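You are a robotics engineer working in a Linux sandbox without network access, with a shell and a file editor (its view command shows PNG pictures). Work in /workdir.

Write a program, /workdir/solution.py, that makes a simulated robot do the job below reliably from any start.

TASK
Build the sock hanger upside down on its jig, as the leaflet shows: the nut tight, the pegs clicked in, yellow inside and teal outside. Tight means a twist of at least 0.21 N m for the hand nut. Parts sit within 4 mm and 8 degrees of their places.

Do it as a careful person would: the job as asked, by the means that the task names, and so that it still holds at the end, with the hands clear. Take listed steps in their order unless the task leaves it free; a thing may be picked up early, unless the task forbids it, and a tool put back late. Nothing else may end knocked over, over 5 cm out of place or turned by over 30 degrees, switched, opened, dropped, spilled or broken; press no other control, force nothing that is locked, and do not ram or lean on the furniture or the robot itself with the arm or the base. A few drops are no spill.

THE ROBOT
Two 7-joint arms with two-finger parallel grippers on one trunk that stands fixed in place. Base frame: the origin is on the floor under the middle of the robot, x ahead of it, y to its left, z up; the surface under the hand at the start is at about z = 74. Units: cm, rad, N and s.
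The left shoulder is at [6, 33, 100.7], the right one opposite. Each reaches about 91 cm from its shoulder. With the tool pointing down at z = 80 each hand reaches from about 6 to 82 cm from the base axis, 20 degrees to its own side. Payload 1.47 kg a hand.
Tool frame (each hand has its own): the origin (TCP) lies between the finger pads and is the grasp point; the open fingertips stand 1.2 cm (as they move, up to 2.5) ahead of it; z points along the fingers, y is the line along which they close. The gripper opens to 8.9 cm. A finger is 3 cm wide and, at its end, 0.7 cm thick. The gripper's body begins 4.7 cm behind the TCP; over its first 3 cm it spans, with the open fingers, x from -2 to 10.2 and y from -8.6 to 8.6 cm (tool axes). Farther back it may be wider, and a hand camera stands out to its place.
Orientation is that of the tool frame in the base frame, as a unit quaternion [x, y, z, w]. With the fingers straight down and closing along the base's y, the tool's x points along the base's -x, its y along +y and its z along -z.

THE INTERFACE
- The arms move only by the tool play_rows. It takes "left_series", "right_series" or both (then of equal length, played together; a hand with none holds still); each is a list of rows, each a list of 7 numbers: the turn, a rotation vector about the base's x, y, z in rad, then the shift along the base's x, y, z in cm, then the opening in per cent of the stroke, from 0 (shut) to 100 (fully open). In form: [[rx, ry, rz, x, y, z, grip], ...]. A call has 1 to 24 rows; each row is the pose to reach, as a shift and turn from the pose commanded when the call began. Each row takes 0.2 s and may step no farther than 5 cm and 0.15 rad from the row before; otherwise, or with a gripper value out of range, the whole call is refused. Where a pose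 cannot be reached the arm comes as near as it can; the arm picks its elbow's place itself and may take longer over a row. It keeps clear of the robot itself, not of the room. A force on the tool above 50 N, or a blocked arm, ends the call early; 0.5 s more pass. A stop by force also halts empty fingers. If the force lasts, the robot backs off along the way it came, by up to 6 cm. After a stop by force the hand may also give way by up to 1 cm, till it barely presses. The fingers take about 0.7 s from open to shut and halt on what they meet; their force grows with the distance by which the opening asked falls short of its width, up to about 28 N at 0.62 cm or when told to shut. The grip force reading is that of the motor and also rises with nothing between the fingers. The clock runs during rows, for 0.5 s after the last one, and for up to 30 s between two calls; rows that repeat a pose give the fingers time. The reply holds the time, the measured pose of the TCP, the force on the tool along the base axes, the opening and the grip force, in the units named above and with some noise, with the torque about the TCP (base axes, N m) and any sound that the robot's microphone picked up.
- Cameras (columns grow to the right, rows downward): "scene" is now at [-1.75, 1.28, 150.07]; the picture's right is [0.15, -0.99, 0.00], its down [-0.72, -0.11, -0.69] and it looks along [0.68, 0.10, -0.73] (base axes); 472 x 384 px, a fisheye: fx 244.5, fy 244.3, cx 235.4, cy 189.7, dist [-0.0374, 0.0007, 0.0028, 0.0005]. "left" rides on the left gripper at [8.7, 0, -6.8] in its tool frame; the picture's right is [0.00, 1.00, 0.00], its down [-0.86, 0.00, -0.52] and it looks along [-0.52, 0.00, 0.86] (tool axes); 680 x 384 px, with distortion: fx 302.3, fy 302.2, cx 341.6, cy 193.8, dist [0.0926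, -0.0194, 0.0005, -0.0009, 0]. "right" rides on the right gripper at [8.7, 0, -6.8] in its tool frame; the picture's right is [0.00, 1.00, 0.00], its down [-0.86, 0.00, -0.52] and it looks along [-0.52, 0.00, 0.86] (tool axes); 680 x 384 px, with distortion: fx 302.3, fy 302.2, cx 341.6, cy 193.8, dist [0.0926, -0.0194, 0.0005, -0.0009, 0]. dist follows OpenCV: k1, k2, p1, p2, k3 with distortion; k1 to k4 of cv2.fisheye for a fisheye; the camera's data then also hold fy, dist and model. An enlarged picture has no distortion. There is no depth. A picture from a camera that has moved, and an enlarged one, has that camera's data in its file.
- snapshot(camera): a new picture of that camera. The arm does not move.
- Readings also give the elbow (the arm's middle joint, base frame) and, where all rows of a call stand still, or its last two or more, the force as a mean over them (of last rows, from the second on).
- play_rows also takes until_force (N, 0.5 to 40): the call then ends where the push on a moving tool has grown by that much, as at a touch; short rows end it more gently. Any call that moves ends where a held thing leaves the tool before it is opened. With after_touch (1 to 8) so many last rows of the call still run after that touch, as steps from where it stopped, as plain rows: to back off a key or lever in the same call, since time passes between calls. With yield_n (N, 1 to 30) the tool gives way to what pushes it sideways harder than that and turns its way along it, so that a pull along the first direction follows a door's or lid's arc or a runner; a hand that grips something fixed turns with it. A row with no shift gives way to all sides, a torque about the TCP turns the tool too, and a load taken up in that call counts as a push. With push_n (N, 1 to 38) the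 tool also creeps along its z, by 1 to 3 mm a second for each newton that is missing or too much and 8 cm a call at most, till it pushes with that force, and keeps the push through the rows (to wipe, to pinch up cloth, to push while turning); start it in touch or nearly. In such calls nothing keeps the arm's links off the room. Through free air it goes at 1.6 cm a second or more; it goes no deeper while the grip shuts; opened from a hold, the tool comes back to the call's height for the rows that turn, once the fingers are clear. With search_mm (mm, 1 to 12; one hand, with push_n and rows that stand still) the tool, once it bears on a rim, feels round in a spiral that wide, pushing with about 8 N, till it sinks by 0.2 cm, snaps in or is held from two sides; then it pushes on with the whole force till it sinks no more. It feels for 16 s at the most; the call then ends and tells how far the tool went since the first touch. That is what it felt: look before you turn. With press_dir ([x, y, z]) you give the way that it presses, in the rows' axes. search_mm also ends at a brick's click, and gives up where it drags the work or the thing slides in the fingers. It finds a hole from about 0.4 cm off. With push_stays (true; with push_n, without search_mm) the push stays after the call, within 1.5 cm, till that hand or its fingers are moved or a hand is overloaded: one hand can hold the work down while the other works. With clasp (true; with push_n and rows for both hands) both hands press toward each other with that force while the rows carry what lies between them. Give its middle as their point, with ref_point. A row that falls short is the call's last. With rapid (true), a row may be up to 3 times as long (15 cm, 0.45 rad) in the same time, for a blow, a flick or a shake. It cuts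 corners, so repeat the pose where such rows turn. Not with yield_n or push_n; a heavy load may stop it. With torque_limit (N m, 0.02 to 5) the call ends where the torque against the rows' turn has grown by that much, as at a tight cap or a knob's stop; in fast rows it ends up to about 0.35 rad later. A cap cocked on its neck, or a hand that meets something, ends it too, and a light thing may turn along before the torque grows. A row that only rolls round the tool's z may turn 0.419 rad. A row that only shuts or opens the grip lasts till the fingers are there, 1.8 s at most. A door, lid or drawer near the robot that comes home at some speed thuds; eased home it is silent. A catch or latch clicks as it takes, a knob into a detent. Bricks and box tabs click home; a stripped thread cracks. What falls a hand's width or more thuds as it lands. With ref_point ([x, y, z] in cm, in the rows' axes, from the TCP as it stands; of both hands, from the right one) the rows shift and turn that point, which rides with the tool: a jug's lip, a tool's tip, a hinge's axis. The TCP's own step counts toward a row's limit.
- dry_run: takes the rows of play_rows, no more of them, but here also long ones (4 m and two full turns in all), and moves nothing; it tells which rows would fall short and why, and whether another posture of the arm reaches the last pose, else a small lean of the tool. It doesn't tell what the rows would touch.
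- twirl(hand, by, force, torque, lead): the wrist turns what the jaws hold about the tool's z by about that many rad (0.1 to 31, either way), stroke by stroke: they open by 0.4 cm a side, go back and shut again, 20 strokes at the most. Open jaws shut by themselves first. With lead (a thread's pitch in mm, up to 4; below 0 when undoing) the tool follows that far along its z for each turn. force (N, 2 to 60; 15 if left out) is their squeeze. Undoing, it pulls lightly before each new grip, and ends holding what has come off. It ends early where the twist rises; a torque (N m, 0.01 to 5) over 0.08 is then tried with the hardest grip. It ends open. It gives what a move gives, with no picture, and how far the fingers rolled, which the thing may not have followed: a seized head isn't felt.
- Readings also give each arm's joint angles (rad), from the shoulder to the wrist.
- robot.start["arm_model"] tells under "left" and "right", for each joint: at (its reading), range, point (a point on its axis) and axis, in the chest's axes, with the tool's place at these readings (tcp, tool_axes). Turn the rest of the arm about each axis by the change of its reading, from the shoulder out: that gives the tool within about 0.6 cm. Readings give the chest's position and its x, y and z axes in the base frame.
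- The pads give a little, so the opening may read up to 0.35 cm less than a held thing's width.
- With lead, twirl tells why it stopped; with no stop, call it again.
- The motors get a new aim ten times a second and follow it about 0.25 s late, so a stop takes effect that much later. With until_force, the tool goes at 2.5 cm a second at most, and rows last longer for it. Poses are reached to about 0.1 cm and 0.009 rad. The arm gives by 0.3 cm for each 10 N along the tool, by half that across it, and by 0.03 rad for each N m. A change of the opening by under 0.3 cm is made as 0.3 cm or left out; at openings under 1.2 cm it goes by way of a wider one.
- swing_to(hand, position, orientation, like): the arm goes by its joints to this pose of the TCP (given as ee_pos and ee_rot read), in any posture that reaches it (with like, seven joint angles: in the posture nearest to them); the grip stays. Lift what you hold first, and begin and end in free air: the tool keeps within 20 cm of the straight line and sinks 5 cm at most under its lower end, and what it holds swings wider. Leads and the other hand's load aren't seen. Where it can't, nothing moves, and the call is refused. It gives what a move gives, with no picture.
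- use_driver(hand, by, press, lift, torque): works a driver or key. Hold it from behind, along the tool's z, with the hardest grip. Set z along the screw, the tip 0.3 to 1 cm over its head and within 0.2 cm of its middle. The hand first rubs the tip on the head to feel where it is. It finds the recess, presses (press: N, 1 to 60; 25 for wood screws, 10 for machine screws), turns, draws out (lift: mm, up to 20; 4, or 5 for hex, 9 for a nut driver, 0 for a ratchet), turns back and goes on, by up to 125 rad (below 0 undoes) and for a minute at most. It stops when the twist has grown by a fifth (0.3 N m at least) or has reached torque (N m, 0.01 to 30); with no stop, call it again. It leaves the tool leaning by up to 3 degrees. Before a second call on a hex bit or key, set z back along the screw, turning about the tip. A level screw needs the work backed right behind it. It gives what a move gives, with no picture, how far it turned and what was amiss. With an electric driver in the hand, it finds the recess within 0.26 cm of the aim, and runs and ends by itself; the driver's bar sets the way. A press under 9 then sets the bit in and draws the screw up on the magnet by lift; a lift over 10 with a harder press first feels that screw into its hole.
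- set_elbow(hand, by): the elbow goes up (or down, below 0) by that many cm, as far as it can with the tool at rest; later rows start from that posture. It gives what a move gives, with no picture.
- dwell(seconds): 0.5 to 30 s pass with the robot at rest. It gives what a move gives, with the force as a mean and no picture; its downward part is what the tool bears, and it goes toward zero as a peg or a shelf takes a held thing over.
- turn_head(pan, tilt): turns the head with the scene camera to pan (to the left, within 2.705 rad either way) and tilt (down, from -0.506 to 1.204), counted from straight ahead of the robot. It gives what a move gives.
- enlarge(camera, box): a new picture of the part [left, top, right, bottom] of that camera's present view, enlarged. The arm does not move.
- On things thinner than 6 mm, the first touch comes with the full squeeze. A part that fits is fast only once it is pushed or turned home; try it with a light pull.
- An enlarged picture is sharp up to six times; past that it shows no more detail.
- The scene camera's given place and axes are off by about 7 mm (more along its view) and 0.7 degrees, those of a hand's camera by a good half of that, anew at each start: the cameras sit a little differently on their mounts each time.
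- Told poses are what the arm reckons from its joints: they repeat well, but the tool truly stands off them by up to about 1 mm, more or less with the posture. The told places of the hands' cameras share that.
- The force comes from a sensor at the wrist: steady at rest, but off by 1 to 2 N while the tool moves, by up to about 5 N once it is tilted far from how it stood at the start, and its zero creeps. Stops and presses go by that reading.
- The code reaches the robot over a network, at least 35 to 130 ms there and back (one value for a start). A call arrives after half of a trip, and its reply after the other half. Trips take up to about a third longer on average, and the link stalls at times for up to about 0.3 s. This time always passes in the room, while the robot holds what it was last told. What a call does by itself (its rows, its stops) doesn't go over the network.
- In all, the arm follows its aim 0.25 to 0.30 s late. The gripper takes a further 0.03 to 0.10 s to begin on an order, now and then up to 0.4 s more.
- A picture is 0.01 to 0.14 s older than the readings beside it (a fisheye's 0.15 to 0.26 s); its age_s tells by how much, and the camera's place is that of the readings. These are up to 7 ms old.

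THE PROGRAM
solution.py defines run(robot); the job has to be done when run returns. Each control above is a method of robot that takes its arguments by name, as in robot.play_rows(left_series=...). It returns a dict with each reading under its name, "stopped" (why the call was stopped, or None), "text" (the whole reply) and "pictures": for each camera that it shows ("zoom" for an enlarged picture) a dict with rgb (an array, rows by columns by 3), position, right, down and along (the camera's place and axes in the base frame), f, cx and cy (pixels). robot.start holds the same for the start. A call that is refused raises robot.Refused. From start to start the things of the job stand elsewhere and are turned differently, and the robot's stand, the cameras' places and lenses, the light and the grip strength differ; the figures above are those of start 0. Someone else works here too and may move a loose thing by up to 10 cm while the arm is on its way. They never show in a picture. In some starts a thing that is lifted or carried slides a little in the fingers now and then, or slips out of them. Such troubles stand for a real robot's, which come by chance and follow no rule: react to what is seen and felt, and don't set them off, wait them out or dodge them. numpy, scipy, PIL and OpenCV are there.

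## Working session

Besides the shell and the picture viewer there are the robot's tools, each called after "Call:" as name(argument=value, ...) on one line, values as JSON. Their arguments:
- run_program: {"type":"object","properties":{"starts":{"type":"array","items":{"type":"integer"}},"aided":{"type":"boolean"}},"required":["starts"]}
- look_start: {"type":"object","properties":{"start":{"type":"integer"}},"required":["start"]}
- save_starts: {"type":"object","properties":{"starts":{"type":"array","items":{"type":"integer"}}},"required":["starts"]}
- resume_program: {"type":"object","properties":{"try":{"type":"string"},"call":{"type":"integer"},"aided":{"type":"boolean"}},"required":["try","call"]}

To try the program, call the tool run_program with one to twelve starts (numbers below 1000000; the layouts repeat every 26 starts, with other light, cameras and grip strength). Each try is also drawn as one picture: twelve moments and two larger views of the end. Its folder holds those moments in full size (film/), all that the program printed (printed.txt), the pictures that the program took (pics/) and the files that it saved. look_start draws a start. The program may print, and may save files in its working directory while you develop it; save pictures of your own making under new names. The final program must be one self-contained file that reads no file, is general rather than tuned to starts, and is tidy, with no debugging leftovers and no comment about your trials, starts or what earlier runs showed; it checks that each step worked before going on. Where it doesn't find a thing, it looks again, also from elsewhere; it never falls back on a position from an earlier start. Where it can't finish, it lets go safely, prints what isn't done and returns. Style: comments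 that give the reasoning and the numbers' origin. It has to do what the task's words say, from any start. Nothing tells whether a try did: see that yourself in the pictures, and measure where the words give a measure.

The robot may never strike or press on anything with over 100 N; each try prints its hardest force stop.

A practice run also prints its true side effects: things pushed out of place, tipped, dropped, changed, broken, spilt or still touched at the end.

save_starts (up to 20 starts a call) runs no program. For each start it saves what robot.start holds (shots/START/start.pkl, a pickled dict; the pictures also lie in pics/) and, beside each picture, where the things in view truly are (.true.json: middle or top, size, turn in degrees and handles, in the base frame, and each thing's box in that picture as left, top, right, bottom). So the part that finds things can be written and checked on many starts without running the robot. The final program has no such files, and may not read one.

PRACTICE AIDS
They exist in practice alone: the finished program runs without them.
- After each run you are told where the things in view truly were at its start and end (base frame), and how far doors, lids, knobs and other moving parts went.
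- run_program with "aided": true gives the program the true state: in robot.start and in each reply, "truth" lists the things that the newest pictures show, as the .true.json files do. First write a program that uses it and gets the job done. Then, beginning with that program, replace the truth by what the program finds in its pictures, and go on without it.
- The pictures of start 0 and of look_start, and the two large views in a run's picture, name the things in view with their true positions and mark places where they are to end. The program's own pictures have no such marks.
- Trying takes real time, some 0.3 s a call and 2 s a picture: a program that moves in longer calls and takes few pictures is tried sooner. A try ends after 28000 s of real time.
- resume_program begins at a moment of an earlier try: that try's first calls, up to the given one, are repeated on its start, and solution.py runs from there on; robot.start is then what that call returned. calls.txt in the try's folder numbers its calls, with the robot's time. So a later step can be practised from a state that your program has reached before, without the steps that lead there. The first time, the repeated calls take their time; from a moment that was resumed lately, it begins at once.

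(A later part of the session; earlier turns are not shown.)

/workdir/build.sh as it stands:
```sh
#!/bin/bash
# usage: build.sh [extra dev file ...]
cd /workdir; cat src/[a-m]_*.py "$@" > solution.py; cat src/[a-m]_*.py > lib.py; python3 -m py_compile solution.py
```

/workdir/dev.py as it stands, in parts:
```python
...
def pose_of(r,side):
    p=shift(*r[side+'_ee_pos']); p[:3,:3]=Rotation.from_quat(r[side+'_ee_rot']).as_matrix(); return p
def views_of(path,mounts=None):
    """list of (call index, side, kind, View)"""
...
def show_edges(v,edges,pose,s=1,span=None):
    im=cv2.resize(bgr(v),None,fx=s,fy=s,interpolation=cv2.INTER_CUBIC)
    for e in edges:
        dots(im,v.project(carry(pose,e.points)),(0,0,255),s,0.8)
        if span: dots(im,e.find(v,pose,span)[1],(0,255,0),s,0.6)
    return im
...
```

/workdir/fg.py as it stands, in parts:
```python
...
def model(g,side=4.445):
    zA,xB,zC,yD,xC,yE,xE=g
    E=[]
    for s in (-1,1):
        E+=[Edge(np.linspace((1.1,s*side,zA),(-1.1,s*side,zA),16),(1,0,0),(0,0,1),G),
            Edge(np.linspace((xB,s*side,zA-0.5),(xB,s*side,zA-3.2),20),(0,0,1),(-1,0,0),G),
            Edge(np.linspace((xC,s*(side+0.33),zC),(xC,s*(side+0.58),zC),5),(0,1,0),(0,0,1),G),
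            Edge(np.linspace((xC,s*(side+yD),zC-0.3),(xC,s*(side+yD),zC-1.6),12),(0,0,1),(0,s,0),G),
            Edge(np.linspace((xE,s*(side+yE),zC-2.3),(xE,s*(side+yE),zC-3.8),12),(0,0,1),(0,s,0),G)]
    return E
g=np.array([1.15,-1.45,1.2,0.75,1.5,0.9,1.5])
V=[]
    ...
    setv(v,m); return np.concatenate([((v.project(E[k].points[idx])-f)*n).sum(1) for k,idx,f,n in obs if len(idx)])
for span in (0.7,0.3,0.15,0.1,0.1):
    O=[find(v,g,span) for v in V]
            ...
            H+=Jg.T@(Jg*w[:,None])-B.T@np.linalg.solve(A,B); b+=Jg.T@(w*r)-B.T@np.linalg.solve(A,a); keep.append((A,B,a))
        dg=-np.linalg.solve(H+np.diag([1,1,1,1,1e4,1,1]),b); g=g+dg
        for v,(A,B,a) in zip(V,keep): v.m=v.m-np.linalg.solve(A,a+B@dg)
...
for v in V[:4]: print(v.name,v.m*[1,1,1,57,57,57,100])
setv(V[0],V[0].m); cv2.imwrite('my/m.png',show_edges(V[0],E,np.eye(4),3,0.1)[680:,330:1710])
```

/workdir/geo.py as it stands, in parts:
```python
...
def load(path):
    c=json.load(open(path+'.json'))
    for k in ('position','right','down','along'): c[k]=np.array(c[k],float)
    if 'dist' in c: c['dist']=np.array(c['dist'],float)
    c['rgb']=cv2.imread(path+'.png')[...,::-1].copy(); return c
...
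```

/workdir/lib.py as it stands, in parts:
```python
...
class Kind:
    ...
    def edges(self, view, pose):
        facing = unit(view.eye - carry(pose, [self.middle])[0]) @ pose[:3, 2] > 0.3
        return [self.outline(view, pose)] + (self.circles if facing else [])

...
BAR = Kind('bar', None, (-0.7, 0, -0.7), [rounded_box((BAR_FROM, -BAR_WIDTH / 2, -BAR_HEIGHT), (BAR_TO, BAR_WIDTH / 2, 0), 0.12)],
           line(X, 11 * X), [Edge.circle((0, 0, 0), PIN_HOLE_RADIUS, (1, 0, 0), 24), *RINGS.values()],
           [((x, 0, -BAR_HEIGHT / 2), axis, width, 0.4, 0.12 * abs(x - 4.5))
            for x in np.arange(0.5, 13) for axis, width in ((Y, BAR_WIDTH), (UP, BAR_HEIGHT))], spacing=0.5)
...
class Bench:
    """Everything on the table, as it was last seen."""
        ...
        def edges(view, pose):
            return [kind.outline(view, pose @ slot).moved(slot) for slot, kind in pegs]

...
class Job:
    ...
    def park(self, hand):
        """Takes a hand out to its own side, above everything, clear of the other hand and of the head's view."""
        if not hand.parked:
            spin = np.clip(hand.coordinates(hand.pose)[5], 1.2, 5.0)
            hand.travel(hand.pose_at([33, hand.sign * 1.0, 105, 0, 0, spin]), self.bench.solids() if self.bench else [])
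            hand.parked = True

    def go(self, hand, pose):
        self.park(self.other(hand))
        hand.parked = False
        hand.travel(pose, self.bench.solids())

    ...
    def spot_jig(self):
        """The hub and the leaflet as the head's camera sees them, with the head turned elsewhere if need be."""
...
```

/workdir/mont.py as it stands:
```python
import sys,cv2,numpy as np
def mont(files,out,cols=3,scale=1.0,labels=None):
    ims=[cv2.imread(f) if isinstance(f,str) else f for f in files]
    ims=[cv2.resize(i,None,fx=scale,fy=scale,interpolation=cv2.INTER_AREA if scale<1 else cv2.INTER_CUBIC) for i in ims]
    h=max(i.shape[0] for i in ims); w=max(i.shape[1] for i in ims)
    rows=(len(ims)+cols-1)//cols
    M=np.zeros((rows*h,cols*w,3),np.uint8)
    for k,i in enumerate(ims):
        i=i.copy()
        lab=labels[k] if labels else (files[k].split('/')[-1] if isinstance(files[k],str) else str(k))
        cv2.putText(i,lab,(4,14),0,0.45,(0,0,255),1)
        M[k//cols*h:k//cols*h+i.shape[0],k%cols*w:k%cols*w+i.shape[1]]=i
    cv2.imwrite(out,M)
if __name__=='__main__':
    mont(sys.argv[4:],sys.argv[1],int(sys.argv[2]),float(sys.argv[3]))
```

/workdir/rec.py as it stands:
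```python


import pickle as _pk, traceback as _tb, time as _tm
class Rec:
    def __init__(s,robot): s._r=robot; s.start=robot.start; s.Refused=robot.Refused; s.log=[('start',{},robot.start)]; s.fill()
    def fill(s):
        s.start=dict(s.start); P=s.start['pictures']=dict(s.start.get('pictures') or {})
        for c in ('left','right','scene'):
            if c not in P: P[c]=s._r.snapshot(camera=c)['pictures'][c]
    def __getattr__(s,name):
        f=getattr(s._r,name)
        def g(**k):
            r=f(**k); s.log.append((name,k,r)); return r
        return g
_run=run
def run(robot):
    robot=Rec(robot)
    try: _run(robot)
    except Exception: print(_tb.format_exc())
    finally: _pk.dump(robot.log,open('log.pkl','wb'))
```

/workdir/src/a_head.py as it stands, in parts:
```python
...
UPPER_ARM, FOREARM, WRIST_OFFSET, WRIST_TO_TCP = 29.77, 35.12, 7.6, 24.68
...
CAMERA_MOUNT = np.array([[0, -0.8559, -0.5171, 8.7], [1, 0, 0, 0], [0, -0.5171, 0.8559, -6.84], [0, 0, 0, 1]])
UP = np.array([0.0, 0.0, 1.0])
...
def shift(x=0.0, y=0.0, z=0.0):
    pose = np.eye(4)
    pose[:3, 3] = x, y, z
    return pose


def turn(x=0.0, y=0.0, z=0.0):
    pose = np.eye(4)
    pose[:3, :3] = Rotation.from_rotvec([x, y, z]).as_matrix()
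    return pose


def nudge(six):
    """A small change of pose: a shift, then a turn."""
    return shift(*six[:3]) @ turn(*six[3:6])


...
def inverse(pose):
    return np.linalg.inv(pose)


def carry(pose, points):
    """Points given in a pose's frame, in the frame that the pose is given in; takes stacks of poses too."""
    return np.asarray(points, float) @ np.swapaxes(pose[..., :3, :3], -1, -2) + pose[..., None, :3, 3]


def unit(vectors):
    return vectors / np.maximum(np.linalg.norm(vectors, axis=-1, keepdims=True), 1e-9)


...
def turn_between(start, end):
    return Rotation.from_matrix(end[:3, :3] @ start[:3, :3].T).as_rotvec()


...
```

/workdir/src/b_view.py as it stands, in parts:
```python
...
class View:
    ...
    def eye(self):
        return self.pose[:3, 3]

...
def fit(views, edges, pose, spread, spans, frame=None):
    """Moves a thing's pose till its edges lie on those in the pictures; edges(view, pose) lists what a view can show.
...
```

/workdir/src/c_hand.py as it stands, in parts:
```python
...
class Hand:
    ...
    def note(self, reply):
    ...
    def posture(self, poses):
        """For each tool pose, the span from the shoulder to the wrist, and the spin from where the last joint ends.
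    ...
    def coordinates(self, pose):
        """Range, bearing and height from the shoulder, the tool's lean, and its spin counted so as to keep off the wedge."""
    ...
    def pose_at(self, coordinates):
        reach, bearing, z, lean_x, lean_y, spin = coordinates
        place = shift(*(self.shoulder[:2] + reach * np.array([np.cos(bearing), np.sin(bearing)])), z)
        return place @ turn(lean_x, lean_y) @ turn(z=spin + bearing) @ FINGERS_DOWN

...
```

```bash
cd /workdir && python3 fg.py 0.01 | tail -16 | grep -v '^[0-9] '; python3 - <<'E'
from dev import *
for run,ids in (('runs/016_start0',(41,47,59)),('runs/016_start1',(32,46,60,74,92))):
  L=pickle.load(open(run+'/log.pkl','rb'))
  for i in ids:
    if L[i][0]!='snapshot': print(i,'no'); continue
    s=L[i][1]['camera']; P=pose_of(L[i-1][2],s)
    for t in L[i][2]['truth']:
        if t['name']=='hanger arm' and t['centre'][2]>80: print(i,t['centre'],t['yaw'],t['tilt'],t['foot_top_z'],'in tool',carry(inverse(P),[t['centre']])[0])
E
```

```text
0.1 [ 1.019 -1.424  0.927  0.704  1.596  1.377  0.827]
mean [-0.039  0.076  0.081  0.037  0.052  0.009  0.033] std [0.212 0.253 0.425 0.121 0.189 0.243 0.41 ]
0l [ 0.153 -0.005 -0.313  0.263  0.269  0.347 -0.293]
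0r [-0.043  0.261  0.42   0.139 -0.33  -0.111  0.585]
1l [ 0.039 -0.352 -0.053  0.123  0.151 -0.367  0.042]
1r [ 0.133  0.387  0.171 -0.223  0.002 -0.039  0.213]
41 [50.8, 7.5, 85.7] 91.0 0 [85.0, 86.4] in tool [-1.205  0.103  2.043]
47 [50.7, 7.9, 82.4] 90.0 0 [81.7, 83.1] in tool [-1.253  0.151  8.064]
59 [58.2, 3.4, 85.6] 31.0 0 [84.9, 86.3] in tool [-1.135 -0.007  2.099]
59 [50.7, 7.9, 82.4] 90.0 0 [81.7, 83.1] in tool [3.009 7.701 5.287]
32 [46.0, 7.8, 85.6] 89.0 0 [84.9, 86.3] in tool [-1.643 -0.043  2.118]
46 [46.1, 7.8, 82.4] 90.0 0 [81.7, 83.1] in tool [ 4.951 -7.675  5.279]
46 [38.2, 3.6, 85.6] 150.0 0 [84.8, 86.4] in tool [ 0.255 -0.055  2.091]
60 [46.1, 7.8, 82.4] 90.0 0 [81.7, 83.1] in tool [2.711 7.629 5.33 ]
60 [53.6, 3.3, 85.6] 30.0 0 [84.9, 86.3] in tool [-1.595  0.015  2.13 ]
60 [38.4, 3.3, 82.4] 150.0 0 [81.7, 83.1] in tool [11.628  7.511  5.33 ]
74 no
92 [46.0, 7.8, 82.4] 90.0 0 [81.7, 83.1] in tool [16.153  0.041  5.333]
92 [53.7, 3.3, 82.4] 30.0 0 [81.7, 83.1] in tool [11.697  7.766  5.338]
92 [38.4, 3.4, 82.4] 150.0 0 [81.7, 83.1] in tool [11.71  -7.534  5.316]
92 [45.9, -10.0, 85.6] -90.0 0 [84.9, 86.3] in tool [-1.643  0.046  2.108]
92 [38.3, -5.4, 82.4] -150.0 0 [81.7, 83.1] in tool [ 2.91  -7.584  5.303]
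```

```bash
cd /workdir && cat > c3.py <<'E'
from dev import *
m=CAMERA_MOUNT@nudge([0.155,-0.005,-0.357,*np.radians([0.295,0.257,0.348])])
L,V=views_of('runs/016_start0/log.pkl',{'left':m}); V={i:v for i,s,k,v in V}
ims=[]
for i,c,yaw in ((33,[63.0,35.4,74.7],103),(41,[50.8,7.5,85.7],91)):
    v=V[i]; P=shift(*c)@turn(z=np.radians(yaw))@shift(*-BAR.middle)
    ims.append(show_edges(v,BAR.edges(v,P),P,3)[150:1152,700:1350])
    for sp in ([0.7,0.7,0,0,0,0.1],[0.7,0.7,0.7,0.0,0.0,0.1],[0.7,0.7,0.7,0.05,0.05,0.1]):
        q,sh=fit([v],BAR.edges,P,sp,(0.7,0.3,0.1),P@shift(*BAR.middle)); d=inverse(P@shift(*BAR.middle))@q@shift(*BAR.middle)
        print(i,d[:3,3],turn_between(np.eye(4),d),sh)
cv2.imwrite('my/m.png',np.hstack(ims))
E
python3 c3.py
```

```text
33 [ 0.319 -0.187  0.   ] [ 0.    -0.    -0.005] [0.984 0.917 1.    0.833]
33 [ 0.147 -0.187  0.24 ] [-0.    -0.    -0.005] [0.969 1.    1.    1.   ]
33 [ 0.165 -0.188  0.213] [-0.001 -0.003 -0.005] [0.969 1.    1.    1.   ]
41 [ 0.174 -0.075  0.   ] [ 0.    -0.    -0.001] [0.893 1.    0.467 0.   ]
41 [ 0.039 -0.097  0.261] [ 0.    -0.    -0.006] [0.923 1.    0.786]
41 [ 0.093 -0.097  0.212] [ 0.005 -0.007 -0.006] [0.923 1.    0.786]
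```

View /workdir/my/m.png

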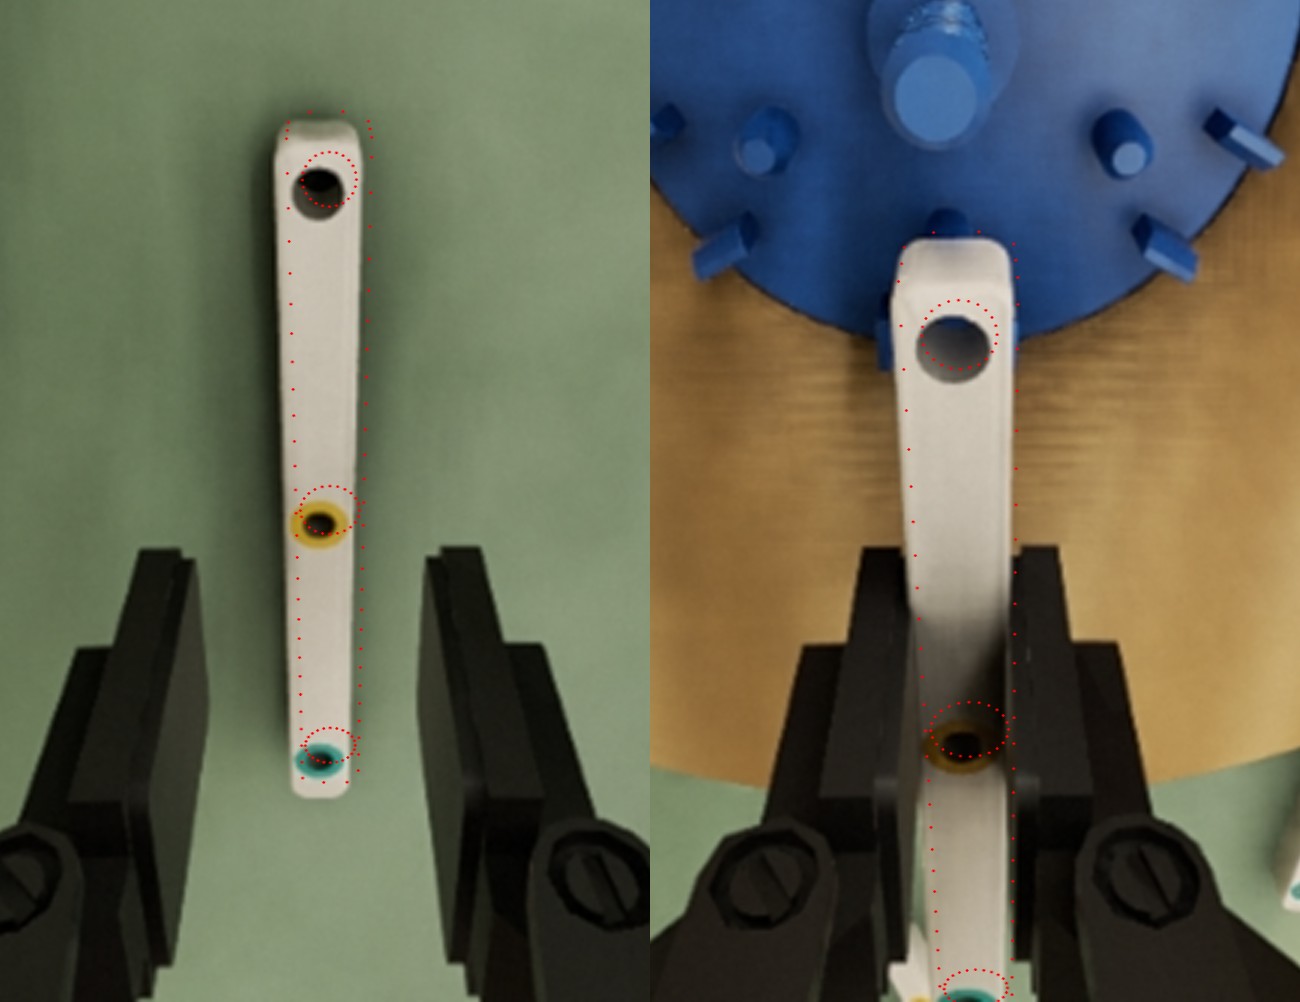

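```bash
cd /workdir && cat > ex7.py <<'E'

def run(robot):
    job=Job(robot)
    def st(h,tag):
        e=np.array(h.reply[h.side+'_elbow']); w=h.pose[:3,3]-WRIST_TO_TCP*h.pose[:3,2]; a=unit(w-h.shoulder); up=unit(UP-a*a[2])
        print(h.side[0],tag,'t',h.reply['t'],h.pose[:3,3].round(2),h.joints.round(2),'sw %.2f'%np.arctan2((e-h.shoulder)@np.cross(up,a),(e-h.shoulder)@up),'spin %.2f'%h.posture(h.pose)[1],h.reply['stopped'],[l for l in h.reply['text'].split('\n') if 'reach' in l or 'elbow r' in l or 'went' in l])
    for h in job.hands:
        job.park(h); st(h,'park')
        q=Rotation.from_matrix(h.pose[:3,:3]).as_quat()
        h.note(robot.swing_to(hand=h.side,position=list(map(float,h.pose[:3,3])),orientation=list(map(float,q)),like=[-1.0,-0.5,0,2.27,0,1.4,float(h.joints[6])])); st(h,'swing'); print(h.reply['text'][-500:])
    job.bench=b=Bench(*job.spot_jig())
    for h in job.hands:
        reach,bearing,z=h.coordinates(b.jig)[:3]
        for k,(dr,db,dz,lx,ly,spin) in enumerate([(0,0,14,0,0,1.0),(0,0,14,0,0,5.2),(0,0.8,14,0.3,0,5.2),(-10,0.8,10,0,0,3),(-20,1.0,10,0,0,3),(0,0,14,0,0,3),(0,0.8,14,-0.4,0.2,1.2),(10,-0.3,20,0,0,3),(-10,0.8,10,0,0,3),(0,0,14,0,0,3)]):
            try: job.go(h,h.pose_at([reach+dr,bearing+db*h.sign,z+dz,lx,ly,spin]))
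            except Trouble as t: print(t)
            st(h,'go%d'%k)
            if k in (2,6,9):
                h.note(robot.set_elbow(hand=h.side,by=20)); st(h,'elbow'); print(h.reply['text'][-300:]) if k==2 else None
        job.park(h); st(h,'park')
E
./build.sh ex7.py rec.py
```

```text
(no output)
```

Call:
run_program(starts=[0])

```text
start 0: the program ran to its end; ended at 128 s after 42 calls; force stops 0; side effects: none; picture: runs/017_start0/film.png
truly, at the start (base frame, cm): hanger arm middle [38.6, 21.5, 74.7], turned 85.0 degrees; hanger arm middle [47.0, 23.8, 74.7], turned -94.0 degrees; hanger arm middle [70.8, 32.1, 74.7], turned 86.0 degrees; hanger arm middle [52.3, 34.4, 74.7], turned 106.0 degrees; hanger arm middle [63.0, 35.4, 74.7], turned 103.0 degrees; hanger arm middle [58.3, 20.6, 74.7], turned 142.0 degrees; locking disc middle [80.6, -34.9, 74.8], turned 52.0 degrees; hand nut middle [63.2, -19.8, 74.7], turned -114.0 degrees; yellow swivel peg middle [42.6, -17.7, 78.3], turned -110.0 degrees; yellow swivel peg middle [41.0, -21.9, 78.3], turned -110.0 degrees; yellow swivel peg middle [39.5, -26.1, 78.3], turned -110.0 degrees; yellow swivel peg middle [46.5, -19.1, 78.3], turned -110.0 degrees; yellow swivel peg middle [45.0, -23.3, 78.3], turned -110.0 degrees; yellow swivel peg middle [43.4, -27.6, 78.3], turned -110.0 degrees; teal swivel peg middle [50.5, -20.6, 78.3], turned -110.0 degrees; teal swivel peg middle [48.9, -24.8, 78.3], turned -110.0 degrees
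truly, at the end (base frame, cm): hanger arm middle [38.6, 21.5, 74.7], turned 85.0 degrees; hanger arm middle [47.0, 23.8, 74.7], turned -94.0 degrees; hanger arm middle [70.8, 32.1, 74.7], turned 86.0 degrees; hanger arm middle [52.3, 34.4, 74.7], turned 106.0 degrees; hanger arm middle [63.0, 35.4, 74.7], turned 103.0 degrees; hanger arm middle [58.3, 20.6, 74.7], turned 142.0 degrees; locking disc middle [80.6, -34.9, 74.8], turned 52.0 degrees; hand nut middle [63.2, -19.8, 74.7], turned -114.0 degrees; yellow swivel peg middle [42.6, -17.7, 78.3], turned -110.0 degrees; yellow swivel peg middle [41.0, -21.9, 78.3], turned -110.0 degrees; yellow swivel peg middle [39.5, -26.1, 78.3], turned -110.0 degrees; yellow swivel peg middle [46.5, -19.1, 78.3], turned -110.0 degrees; yellow swivel peg middle [45.0, -23.3, 78.3], turned -110.0 degrees; yellow swivel peg middle [43.4, -27.6, 78.3], turned -110.0 degrees; teal swivel peg middle [50.5, -20.6, 78.3], turned -110.0 degrees; teal swivel peg middle [48.9, -24.8, 78.3], turned -110.0 degrees
44  1.62  0.31] sw -0.47 spin 2.60 None []
r go8 t 60.7 [ 50.78 -40.96  91.74] [-0.44  0.    0.26  2.19  0.    0.94  0.14] sw -0.00 spin 2.60 None []
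r go9 t 64.2 [51.01 -0.47 95.68] [ 0.06  0.36  0.66  1.69 -0.24  1.18  0.3 ] sw -0.24 spin 2.60 None []
r elbow t 65.5 [51.03 -0.4  95.65] [ 0.36  0.31  0.31  1.69 -0.11  1.16  0.22] sw -0.10 spin 2.60 None ['right hand out of reach, approached as far as the arm can: row 1']
r park t 71.8 [ 23.75 -60.78 105.  ] [-0.52 -0.56 -0.37  2.28 -0.2   1.39  0.34] sw -0.25 spin 2.60 None []
l go0 t 79.0 [51.06 -0.51 95.67] [ 0.27  0.34  0.43  1.66 -0.15  1.17 -2.04] sw 0.15 spin 1.40 None []
l go1 t 88.2 [51.02 -0.59 95.73] [ 0.69  0.32 -0.06  1.66  0.02  1.16  2.05] sw -0.02 spin 5.60 None []
l go2 t 91.4 [61.36 42.01 95.57] [ 0.34  0.32 -0.45  1.73 -0.18  1.1   2.21] sw -0.14 spin 5.63 None []
l elbow t 92.4 [61.35 41.94 95.6 ] [ 0.34  0.32 -0.45  1.73 -0.18  1.1   2.21] sw -0.14 spin 5.63 None ['left hand out of reach, approached as far as the arm can: row 1']
0, 0.03, 0.0]
right_grip_width: 8.89
right_grasp_force: 0.0
right_joint angles: [-0.522, -0.56, -0.367, 2.279, -0.197, 1.389, 0.339]
right_elbow: [-4.77, -28.9, 128.11]
chest position: [0.01, -0.02, 100.71]
chest axes: [[1.0, 0.0, 0.0], [0.0, 1.0, 0.0], [0.0, 0.0, 1.0]]
head pan, tilt: [0.15, 0.815]
l go3 t 96.9 [51.47 40.33 91.75] [ 0.12  0.02 -0.28  2.17  0.    0.95 -0.15] sw -0.00 spin 3.40 None []
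l go4 t 98.6 [39.78 45.7  91.63] [-0.01 -0.31 -0.34  2.49 -0.12  0.96 -0.04] sw 0.11 spin 3.40 None []
l go5 t 102.7 [50.99 -0.54 95.71] [ 0.52  0.31  0.14  1.67 -0.05  1.16 -0.11] sw 0.05 spin 3.40 None []
l go6 t 105.9 [61.37 42.05 95.64] [-0.33  0.59  0.05  1.26  0.3   1.61 -2.11] sw 0.03 spin 1.61 None []
l elbow t 106.9 [61.39 41.97 95.68] [-0.33  0.59  0.05  1.26  0.3   1.61 -2.11] sw 0.03 spin 1.61 None ['left hand out of reach, approached as far as the arm can: row 1']
l go7 t 111.8 [ 44.99 -20.38 101.7 ] [ 0.9   0.79  0.08  0.76 -0.06  1.6  -0.11] sw 0.06 spin 3.41 None []
l go8 t 117.3 [51.54 40.25 91.74] [ 0.18  0.03 -0.34  2.16  0.02  0.96 -0.16] sw -0.01 spin 3.40 None []
l go9 t 120.8 [50.92 -0.48 95.64] [ 0.65  0.31 -0.    1.67 -0.    1.16 -0.14] sw -0.00 spin 3.40 None []
l elbow t 121.8 [50.93 -0.45 95.65] [ 0.64  0.31 -0.    1.67 -0.    1.16 -0.14] sw -0.00 spin 3.40 None ['left hand out of reach, approached as far as the arm can: row 1']
l park t 128.1 [ 23.86  60.74 105.04] [-0.22 -0.64 -0.57  2.26 -0.33  1.44  0.2 ] sw 0.44 spin 3.40 None []
```

```bash
cd /workdir && grep -E '^[lr] ' runs/017_start0/printed.txt | cut -c1-170; grep -n -i "swing" runs/017_start0/printed.txt | head; python3 - <<'E'
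import pickle
L=pickle.load(open('/workdir/runs/017_start0/log.pkl','rb'))
for n,k,r in L:
    if n=='swing_to': print(k); print(r['text'][-420:]); break
E
```

```text
r park t 4.6 [ 23.78 -60.79 104.96] [ 0.22 -0.89 -0.81  2.23 -0.6   1.61 -1.24] sw -0.85 spin 4.60 None []
r swing t 6.4 [ 23.77 -60.74 104.87] [-0.6  -0.54 -0.31  2.28 -0.17  1.39 -1.69] sw -0.21 spin 4.60 None []
l park t 10.9 [ 23.78  60.76 104.99] [-0.02 -0.73 -0.7   2.25 -0.44  1.5  -1.48] sw 0.61 spin 1.60 None []
l swing t 12.5 [ 23.83  60.77 105.  ] [-0.67 -0.53 -0.25  2.28 -0.13  1.38 -1.8 ] sw 0.17 spin 1.61 None []
r go0 t 19.4 [50.95 -0.51 95.6 ] [ 0.14  0.34  0.56  1.7  -0.19  1.17  2.26] sw -0.19 spin 0.60 None []
r go1 t 27.7 [50.94 -0.48 95.73] [-0.34  0.64  1.25  1.66 -0.62  1.31 -1.66] sw -0.66 spin 4.80 None []
r go2 t 31.0 [ 60.67 -42.77  95.59] [-1.2   0.72  1.24  1.6  -0.4   1.3  -1.82] sw -0.72 spin 4.82 None []
r elbow t 32.6 [ 60.75 -42.68  95.65] [-0.65  0.39  0.44  1.61  0.13  1.25 -2.16] sw -0.17 spin 4.82 None ['right hand out of reach, approached as far as the arm can: row
r go3 t 37.1 [ 50.75 -40.9   91.67] [-0.43  0.01  0.25  2.18 -0.    0.95  0.14] sw -0.00 spin 2.60 None []
r go4 t 38.8 [ 39.06 -46.05  91.7 ] [-0.51 -0.33  0.13  2.52  0.05  0.95  0.1 ] sw 0.05 spin 2.60 None []
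r go5 t 42.7 [51.05 -0.4  95.61] [ 0.08  0.36  0.64  1.68 -0.23  1.18  0.3 ] sw -0.23 spin 2.60 None []
r go6 t 48.7 [ 60.69 -42.61  95.72] [ 0.05  0.44 -0.07  1.51 -0.38  1.4   2.2 ] sw 0.03 spin 0.79 None []
r elbow t 49.6 [ 60.69 -42.59  95.72] [ 0.05  0.44 -0.07  1.51 -0.38  1.41  2.2 ] sw 0.03 spin 0.79 None ['right hand out of reach, approached as far as the arm can: row 
r go7 t 56.0 [ 45.39  19.36 101.68] [ 0.65  0.81  0.63  0.81 -0.44  1.62  0.31] sw -0.47 spin 2.60 None []
r go8 t 60.7 [ 50.78 -40.96  91.74] [-0.44  0.    0.26  2.19  0.    0.94  0.14] sw -0.00 spin 2.60 None []
r go9 t 64.2 [51.01 -0.47 95.68] [ 0.06  0.36  0.66  1.69 -0.24  1.18  0.3 ] sw -0.24 spin 2.60 None []
r elbow t 65.5 [51.03 -0.4  95.65] [ 0.36  0.31  0.31  1.69 -0.11  1.16  0.22] sw -0.10 spin 2.60 None ['right hand out of reach, approached as far as the arm can: row 1'
r park t 71.8 [ 23.75 -60.78 105.  ] [-0.52 -0.56 -0.37  2.28 -0.2   1.39  0.34] sw -0.25 spin 2.60 None []
l go0 t 79.0 [51.06 -0.51 95.67] [ 0.27  0.34  0.43  1.66 -0.15  1.17 -2.04] sw 0.15 spin 1.40 None []
l go1 t 88.2 [51.02 -0.59 95.73] [ 0.69  0.32 -0.06  1.66  0.02  1.16  2.05] sw -0.02 spin 5.60 None []
l go2 t 91.4 [61.36 42.01 95.57] [ 0.34  0.32 -0.45  1.73 -0.18  1.1   2.21] sw -0.14 spin 5.63 None []
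l elbow t 92.4 [61.35 41.94 95.6 ] [ 0.34  0.32 -0.45  1.73 -0.18  1.1   2.21] sw -0.14 spin 5.63 None ['left hand out of reach, approached as far as the arm can: row 1']
l go3 t 96.9 [51.47 40.33 91.75] [ 0.12  0.02 -0.28  2.17  0.    0.95 -0.15] sw -0.00 spin 3.40 None []
l go4 t 98.6 [39.78 45.7  91.63] [-0.01 -0.31 -0.34  2.49 -0.12  0.96 -0.04] sw 0.11 spin 3.40 None []
l go5 t 102.7 [50.99 -0.54 95.71] [ 0.52  0.31  0.14  1.67 -0.05  1.16 -0.11] sw 0.05 spin 3.40 None []
l go6 t 105.9 [61.37 42.05 95.64] [-0.33  0.59  0.05  1.26  0.3   1.61 -2.11] sw 0.03 spin 1.61 None []
l elbow t 106.9 [61.39 41.97 95.68] [-0.33  0.59  0.05  1.26  0.3   1.61 -2.11] sw 0.03 spin 1.61 None ['left hand out of reach, approached as far as the arm can: row 1']
l go7 t 111.8 [ 44.99 -20.38 101.7 ] [ 0.9   0.79  0.08  0.76 -0.06  1.6  -0.11] sw 0.06 spin 3.41 None []
l go8 t 117.3 [51.54 40.25 91.74] [ 0.18  0.03 -0.34  2.16  0.02  0.96 -0.16] sw -0.01 spin 3.40 None []
l go9 t 120.8 [50.92 -0.48 95.64] [ 0.65  0.31 -0.    1.67 -0.    1.16 -0.14] sw -0.00 spin 3.40 None []
l elbow t 121.8 [50.93 -0.45 95.65] [ 0.64  0.31 -0.    1.67 -0.    1.16 -0.14] sw -0.00 spin 3.40 None ['left hand out of reach, approached as far as the arm can: row 1'
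l park t 128.1 [ 23.86  60.74 105.04] [-0.22 -0.64 -0.57  2.26 -0.33  1.44  0.2 ] sw 0.44 spin 3.40 None []
2:r swing t 6.4 [ 23.77 -60.74 104.87] [-0.6  -0.54 -0.31  2.28 -0.17  1.39 -1.69] sw -0.21 spin 4.60 None []
17:l swing t 12.5 [ 23.83  60.77 105.  ] [-0.67 -0.53 -0.25  2.28 -0.13  1.38 -1.8 ] sw 0.17 spin 1.61 None []
{'hand': 'right', 'position': [23.78, -60.79, 104.96], 'orientation': [0.9098517062568354, 0.41493237153471063, -0.0009998370398426762, 0.0], 'like': [-1.0, -0.5, 0, 2.27, 0, 1.4, -1.237]}
04.87]
right_ee_rot: [0.909, 0.416, -0.003, 0.0]
right_contact_force: [-0.4, -0.3, -0.4]
right_ft_torque: [0.05, -0.05, 0.0]
right_grip_width: 8.89
right_grasp_force: 0.0
right_joint angles: [-0.595, -0.541, -0.312, 2.279, -0.168, 1.386, -1.691]
right_elbow: [-3.88, -28.3, 128.38]
chest position: [0.01, -0.02, 100.71]
chest axes: [[1.0, 0.0001, 0.0], [-0.0001, 1.0, 0.0], [0.0, 0.0, 1.0]]
head pan, tilt: [0.15, 0.815]
```

```bash
cd /workdir && python3 - <<'E'
from dev import *
A=[]
for run in ('runs/016_start0','runs/016_start1','runs/017_start0'):
  L=pickle.load(open(run+'/log.pkl','rb'))
  for s in ('left','right'):
    prev=None; last=pose_of(L[0][2],s); cum=np.zeros(6)
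    for n,k,r in L[1:]:
        if 'left_ee_pos' not in r: continue
        P=pose_of(r,s)
        if n=='play_rows' and s+'_series' in k and not r['stopped'] and 'out of reach' not in r['text'] and len(k)==1:
            row=np.array(k[s+'_series'][-1]); 
            e=np.r_[P[:3,3]-last[:3,3]-row[3:6],turn_between(turn(*row[:3])@last,P)]
            if prev is not None: A.append(np.r_[prev,e,abs(row[:6]).max()])
            prev=e
        elif s+'_series' in k or k.get('hand')==s: prev=None
        last=P
A=np.array(A); print(len(A)); 
for sel in (A[:,12]>0.01,A[:,12]<=0.01):
  B=A[sel]; print(len(B),'std',B[:,6:12].std(0),'corr',[round(np.corrcoef(B[:,i],B[:,6+i])[0,1],2) for i in range(6)])
E
```

```text
85
85 std [0.038 0.053 0.041 0.003 0.003 0.003] corr [np.float64(-0.39), np.float64(-0.59), np.float64(-0.48), np.float64(-0.35), np.float64(-0.17), np.float64(-0.23)]
0 std [nan nan nan nan nan nan] corr [np.float64(nan), np.float64(nan), np.float64(nan), np.float64(nan), np.float64(nan), np.float64(nan)]
numpy/_core/_methods.py:222: RuntimeWarning: Degrees of freedom <= 0 for slice
  ret = _var(a, axis=axis, dtype=dtype, out=out, ddof=ddof,
numpy/_core/_methods.py:180: RuntimeWarning: invalid value encountered in divide
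  arrmean = um.true_divide(arrmean, div, out=arrmean,
numpy/_core/_methods.py:211: RuntimeWarning: invalid value encountered in divide
  ret = um.true_divide(
numpy/lib/_function_base_impl.py:571: RuntimeWarning: Mean of empty slice.
  avg = a.mean(axis, **keepdims_kw)
numpy/_core/_methods.py:136: RuntimeWarning: invalid value encountered in divide
  ret = um.true_divide(
numpy/lib/_function_base_impl.py:3057: RuntimeWarning: Degrees of freedom <= 0 for slice
  c = cov(x, y, rowvar, dtype=dtype)
numpy/lib/_function_base_impl.py:2914: RuntimeWarning: divide by zero encountered in divide
  c *= np.true_divide(1, fact)
numpy/lib/_function_base_impl.py:2914: RuntimeWarning: invalid value encountered in multiply
  c *= np.true_divide(1, fact)
```

```bash
cd /workdir && sed -i 's/zC-3.8),12)/zC-3.3),9)/; s/for span in (0.7,0.3,0.15,0.1,0.1):/for span in (0.7,0.3,0.15,0.1,0.1,0.1,0.1):/; s/dg=-np.linalg.solve(H+np.diag(\[1,1,1,1,1e4,1,1\]),b)/dg=-np.linalg.solve(H+np.diag([1,1,1,1,1e9,1,1e9]),b)/; s/g=np.array(\[1.15,-1.45,1.2,0.75,1.5,0.9,1.5\])/g=np.array([1.05,-1.45,1.05,0.75,1.5,1.35,0.9])/' fg.py && python3 fg.py 0.0001 | cut -c1-150
```

```text
0.7 [ 0.972 -1.345  1.055  0.834  1.5    1.385  0.9  ]
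0.3 [ 0.997 -1.38   1.059  0.809  1.5    1.356  0.9  ]
0.15 [ 1.016 -1.428  1.025  0.772  1.5    1.319  0.9  ]
0.1 [ 1.026 -1.448  1.014  0.758  1.5    1.304  0.9  ]
0.1 [ 1.026 -1.447  1.015  0.758  1.5    1.304  0.9  ]
0.1 [ 1.027 -1.448  1.014  0.758  1.5    1.304  0.9  ]
0.1 [ 1.027 -1.447  1.016  0.758  1.5    1.305  0.9  ]
mean [-0.032  0.088  0.095  0.028  0.041  0.013  0.   ] std [0.204 0.24  0.447 0.185 0.198 0.241 0.   ]
0 [-0. -0. -0. -0. -0. -0. -0.  0. -0.  0.  0.  0.  0.  0.  0.  0.] 0.40
1 [ 0.1  0.1  0.1  0.   0.   0.1  0.  -0.  -0.  -0.  -0.   0.   0.   0.  -0.  -0.1 -0.  -0.  -0.1 -0.1] 0.64
2 [ 0. -0. -0. -0. -0.] 0.34
3 [ 0.1  0.1  0.1  0.1  0.   0.   0.   0.   0.   0.   0.  -0.1] 0.38
4 [ 0.1  0.1  0.   0.   0.  -0.  -0.  -0.1 -0.1] 0.42
5 [-0.  -0.1 -0.1 -0.  -0.  -0.  -0.   0.  -0.   0.   0.   0.   0.   0.   0.   0. ] 0.50
6 [-0.   0.  -0.  -0.  -0.  -0.  -0.1 -0.  -0.  -0.1 -0.1 -0.1 -0.1 -0.1 -0.1 -0.1 -0.1 -0.2 -0.1 -0. ] 0.54
7 [-0.  0.  0. -0.  0.] 0.49
8 [-0.  -0.  -0.1 -0.  -0.  -0.  -0.   0.  -0.  -0.  -0.  -0.1] 0.40
9 [ 0.   0.   0.  -0.  -0.  -0.  -0.1 -0.  -0.1] 0.31
0l [ 0.149  0.025 -0.332  0.343  0.286  0.352 -0.   ]
0r [-0.049  0.241  0.507 -0.053 -0.302 -0.121  0.   ]
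1l [ 0.039 -0.317 -0.038  0.244  0.151 -0.369 -0.   ]
1r [ 0.134  0.377  0.219 -0.371  0.001 -0.036  0.   ]
```

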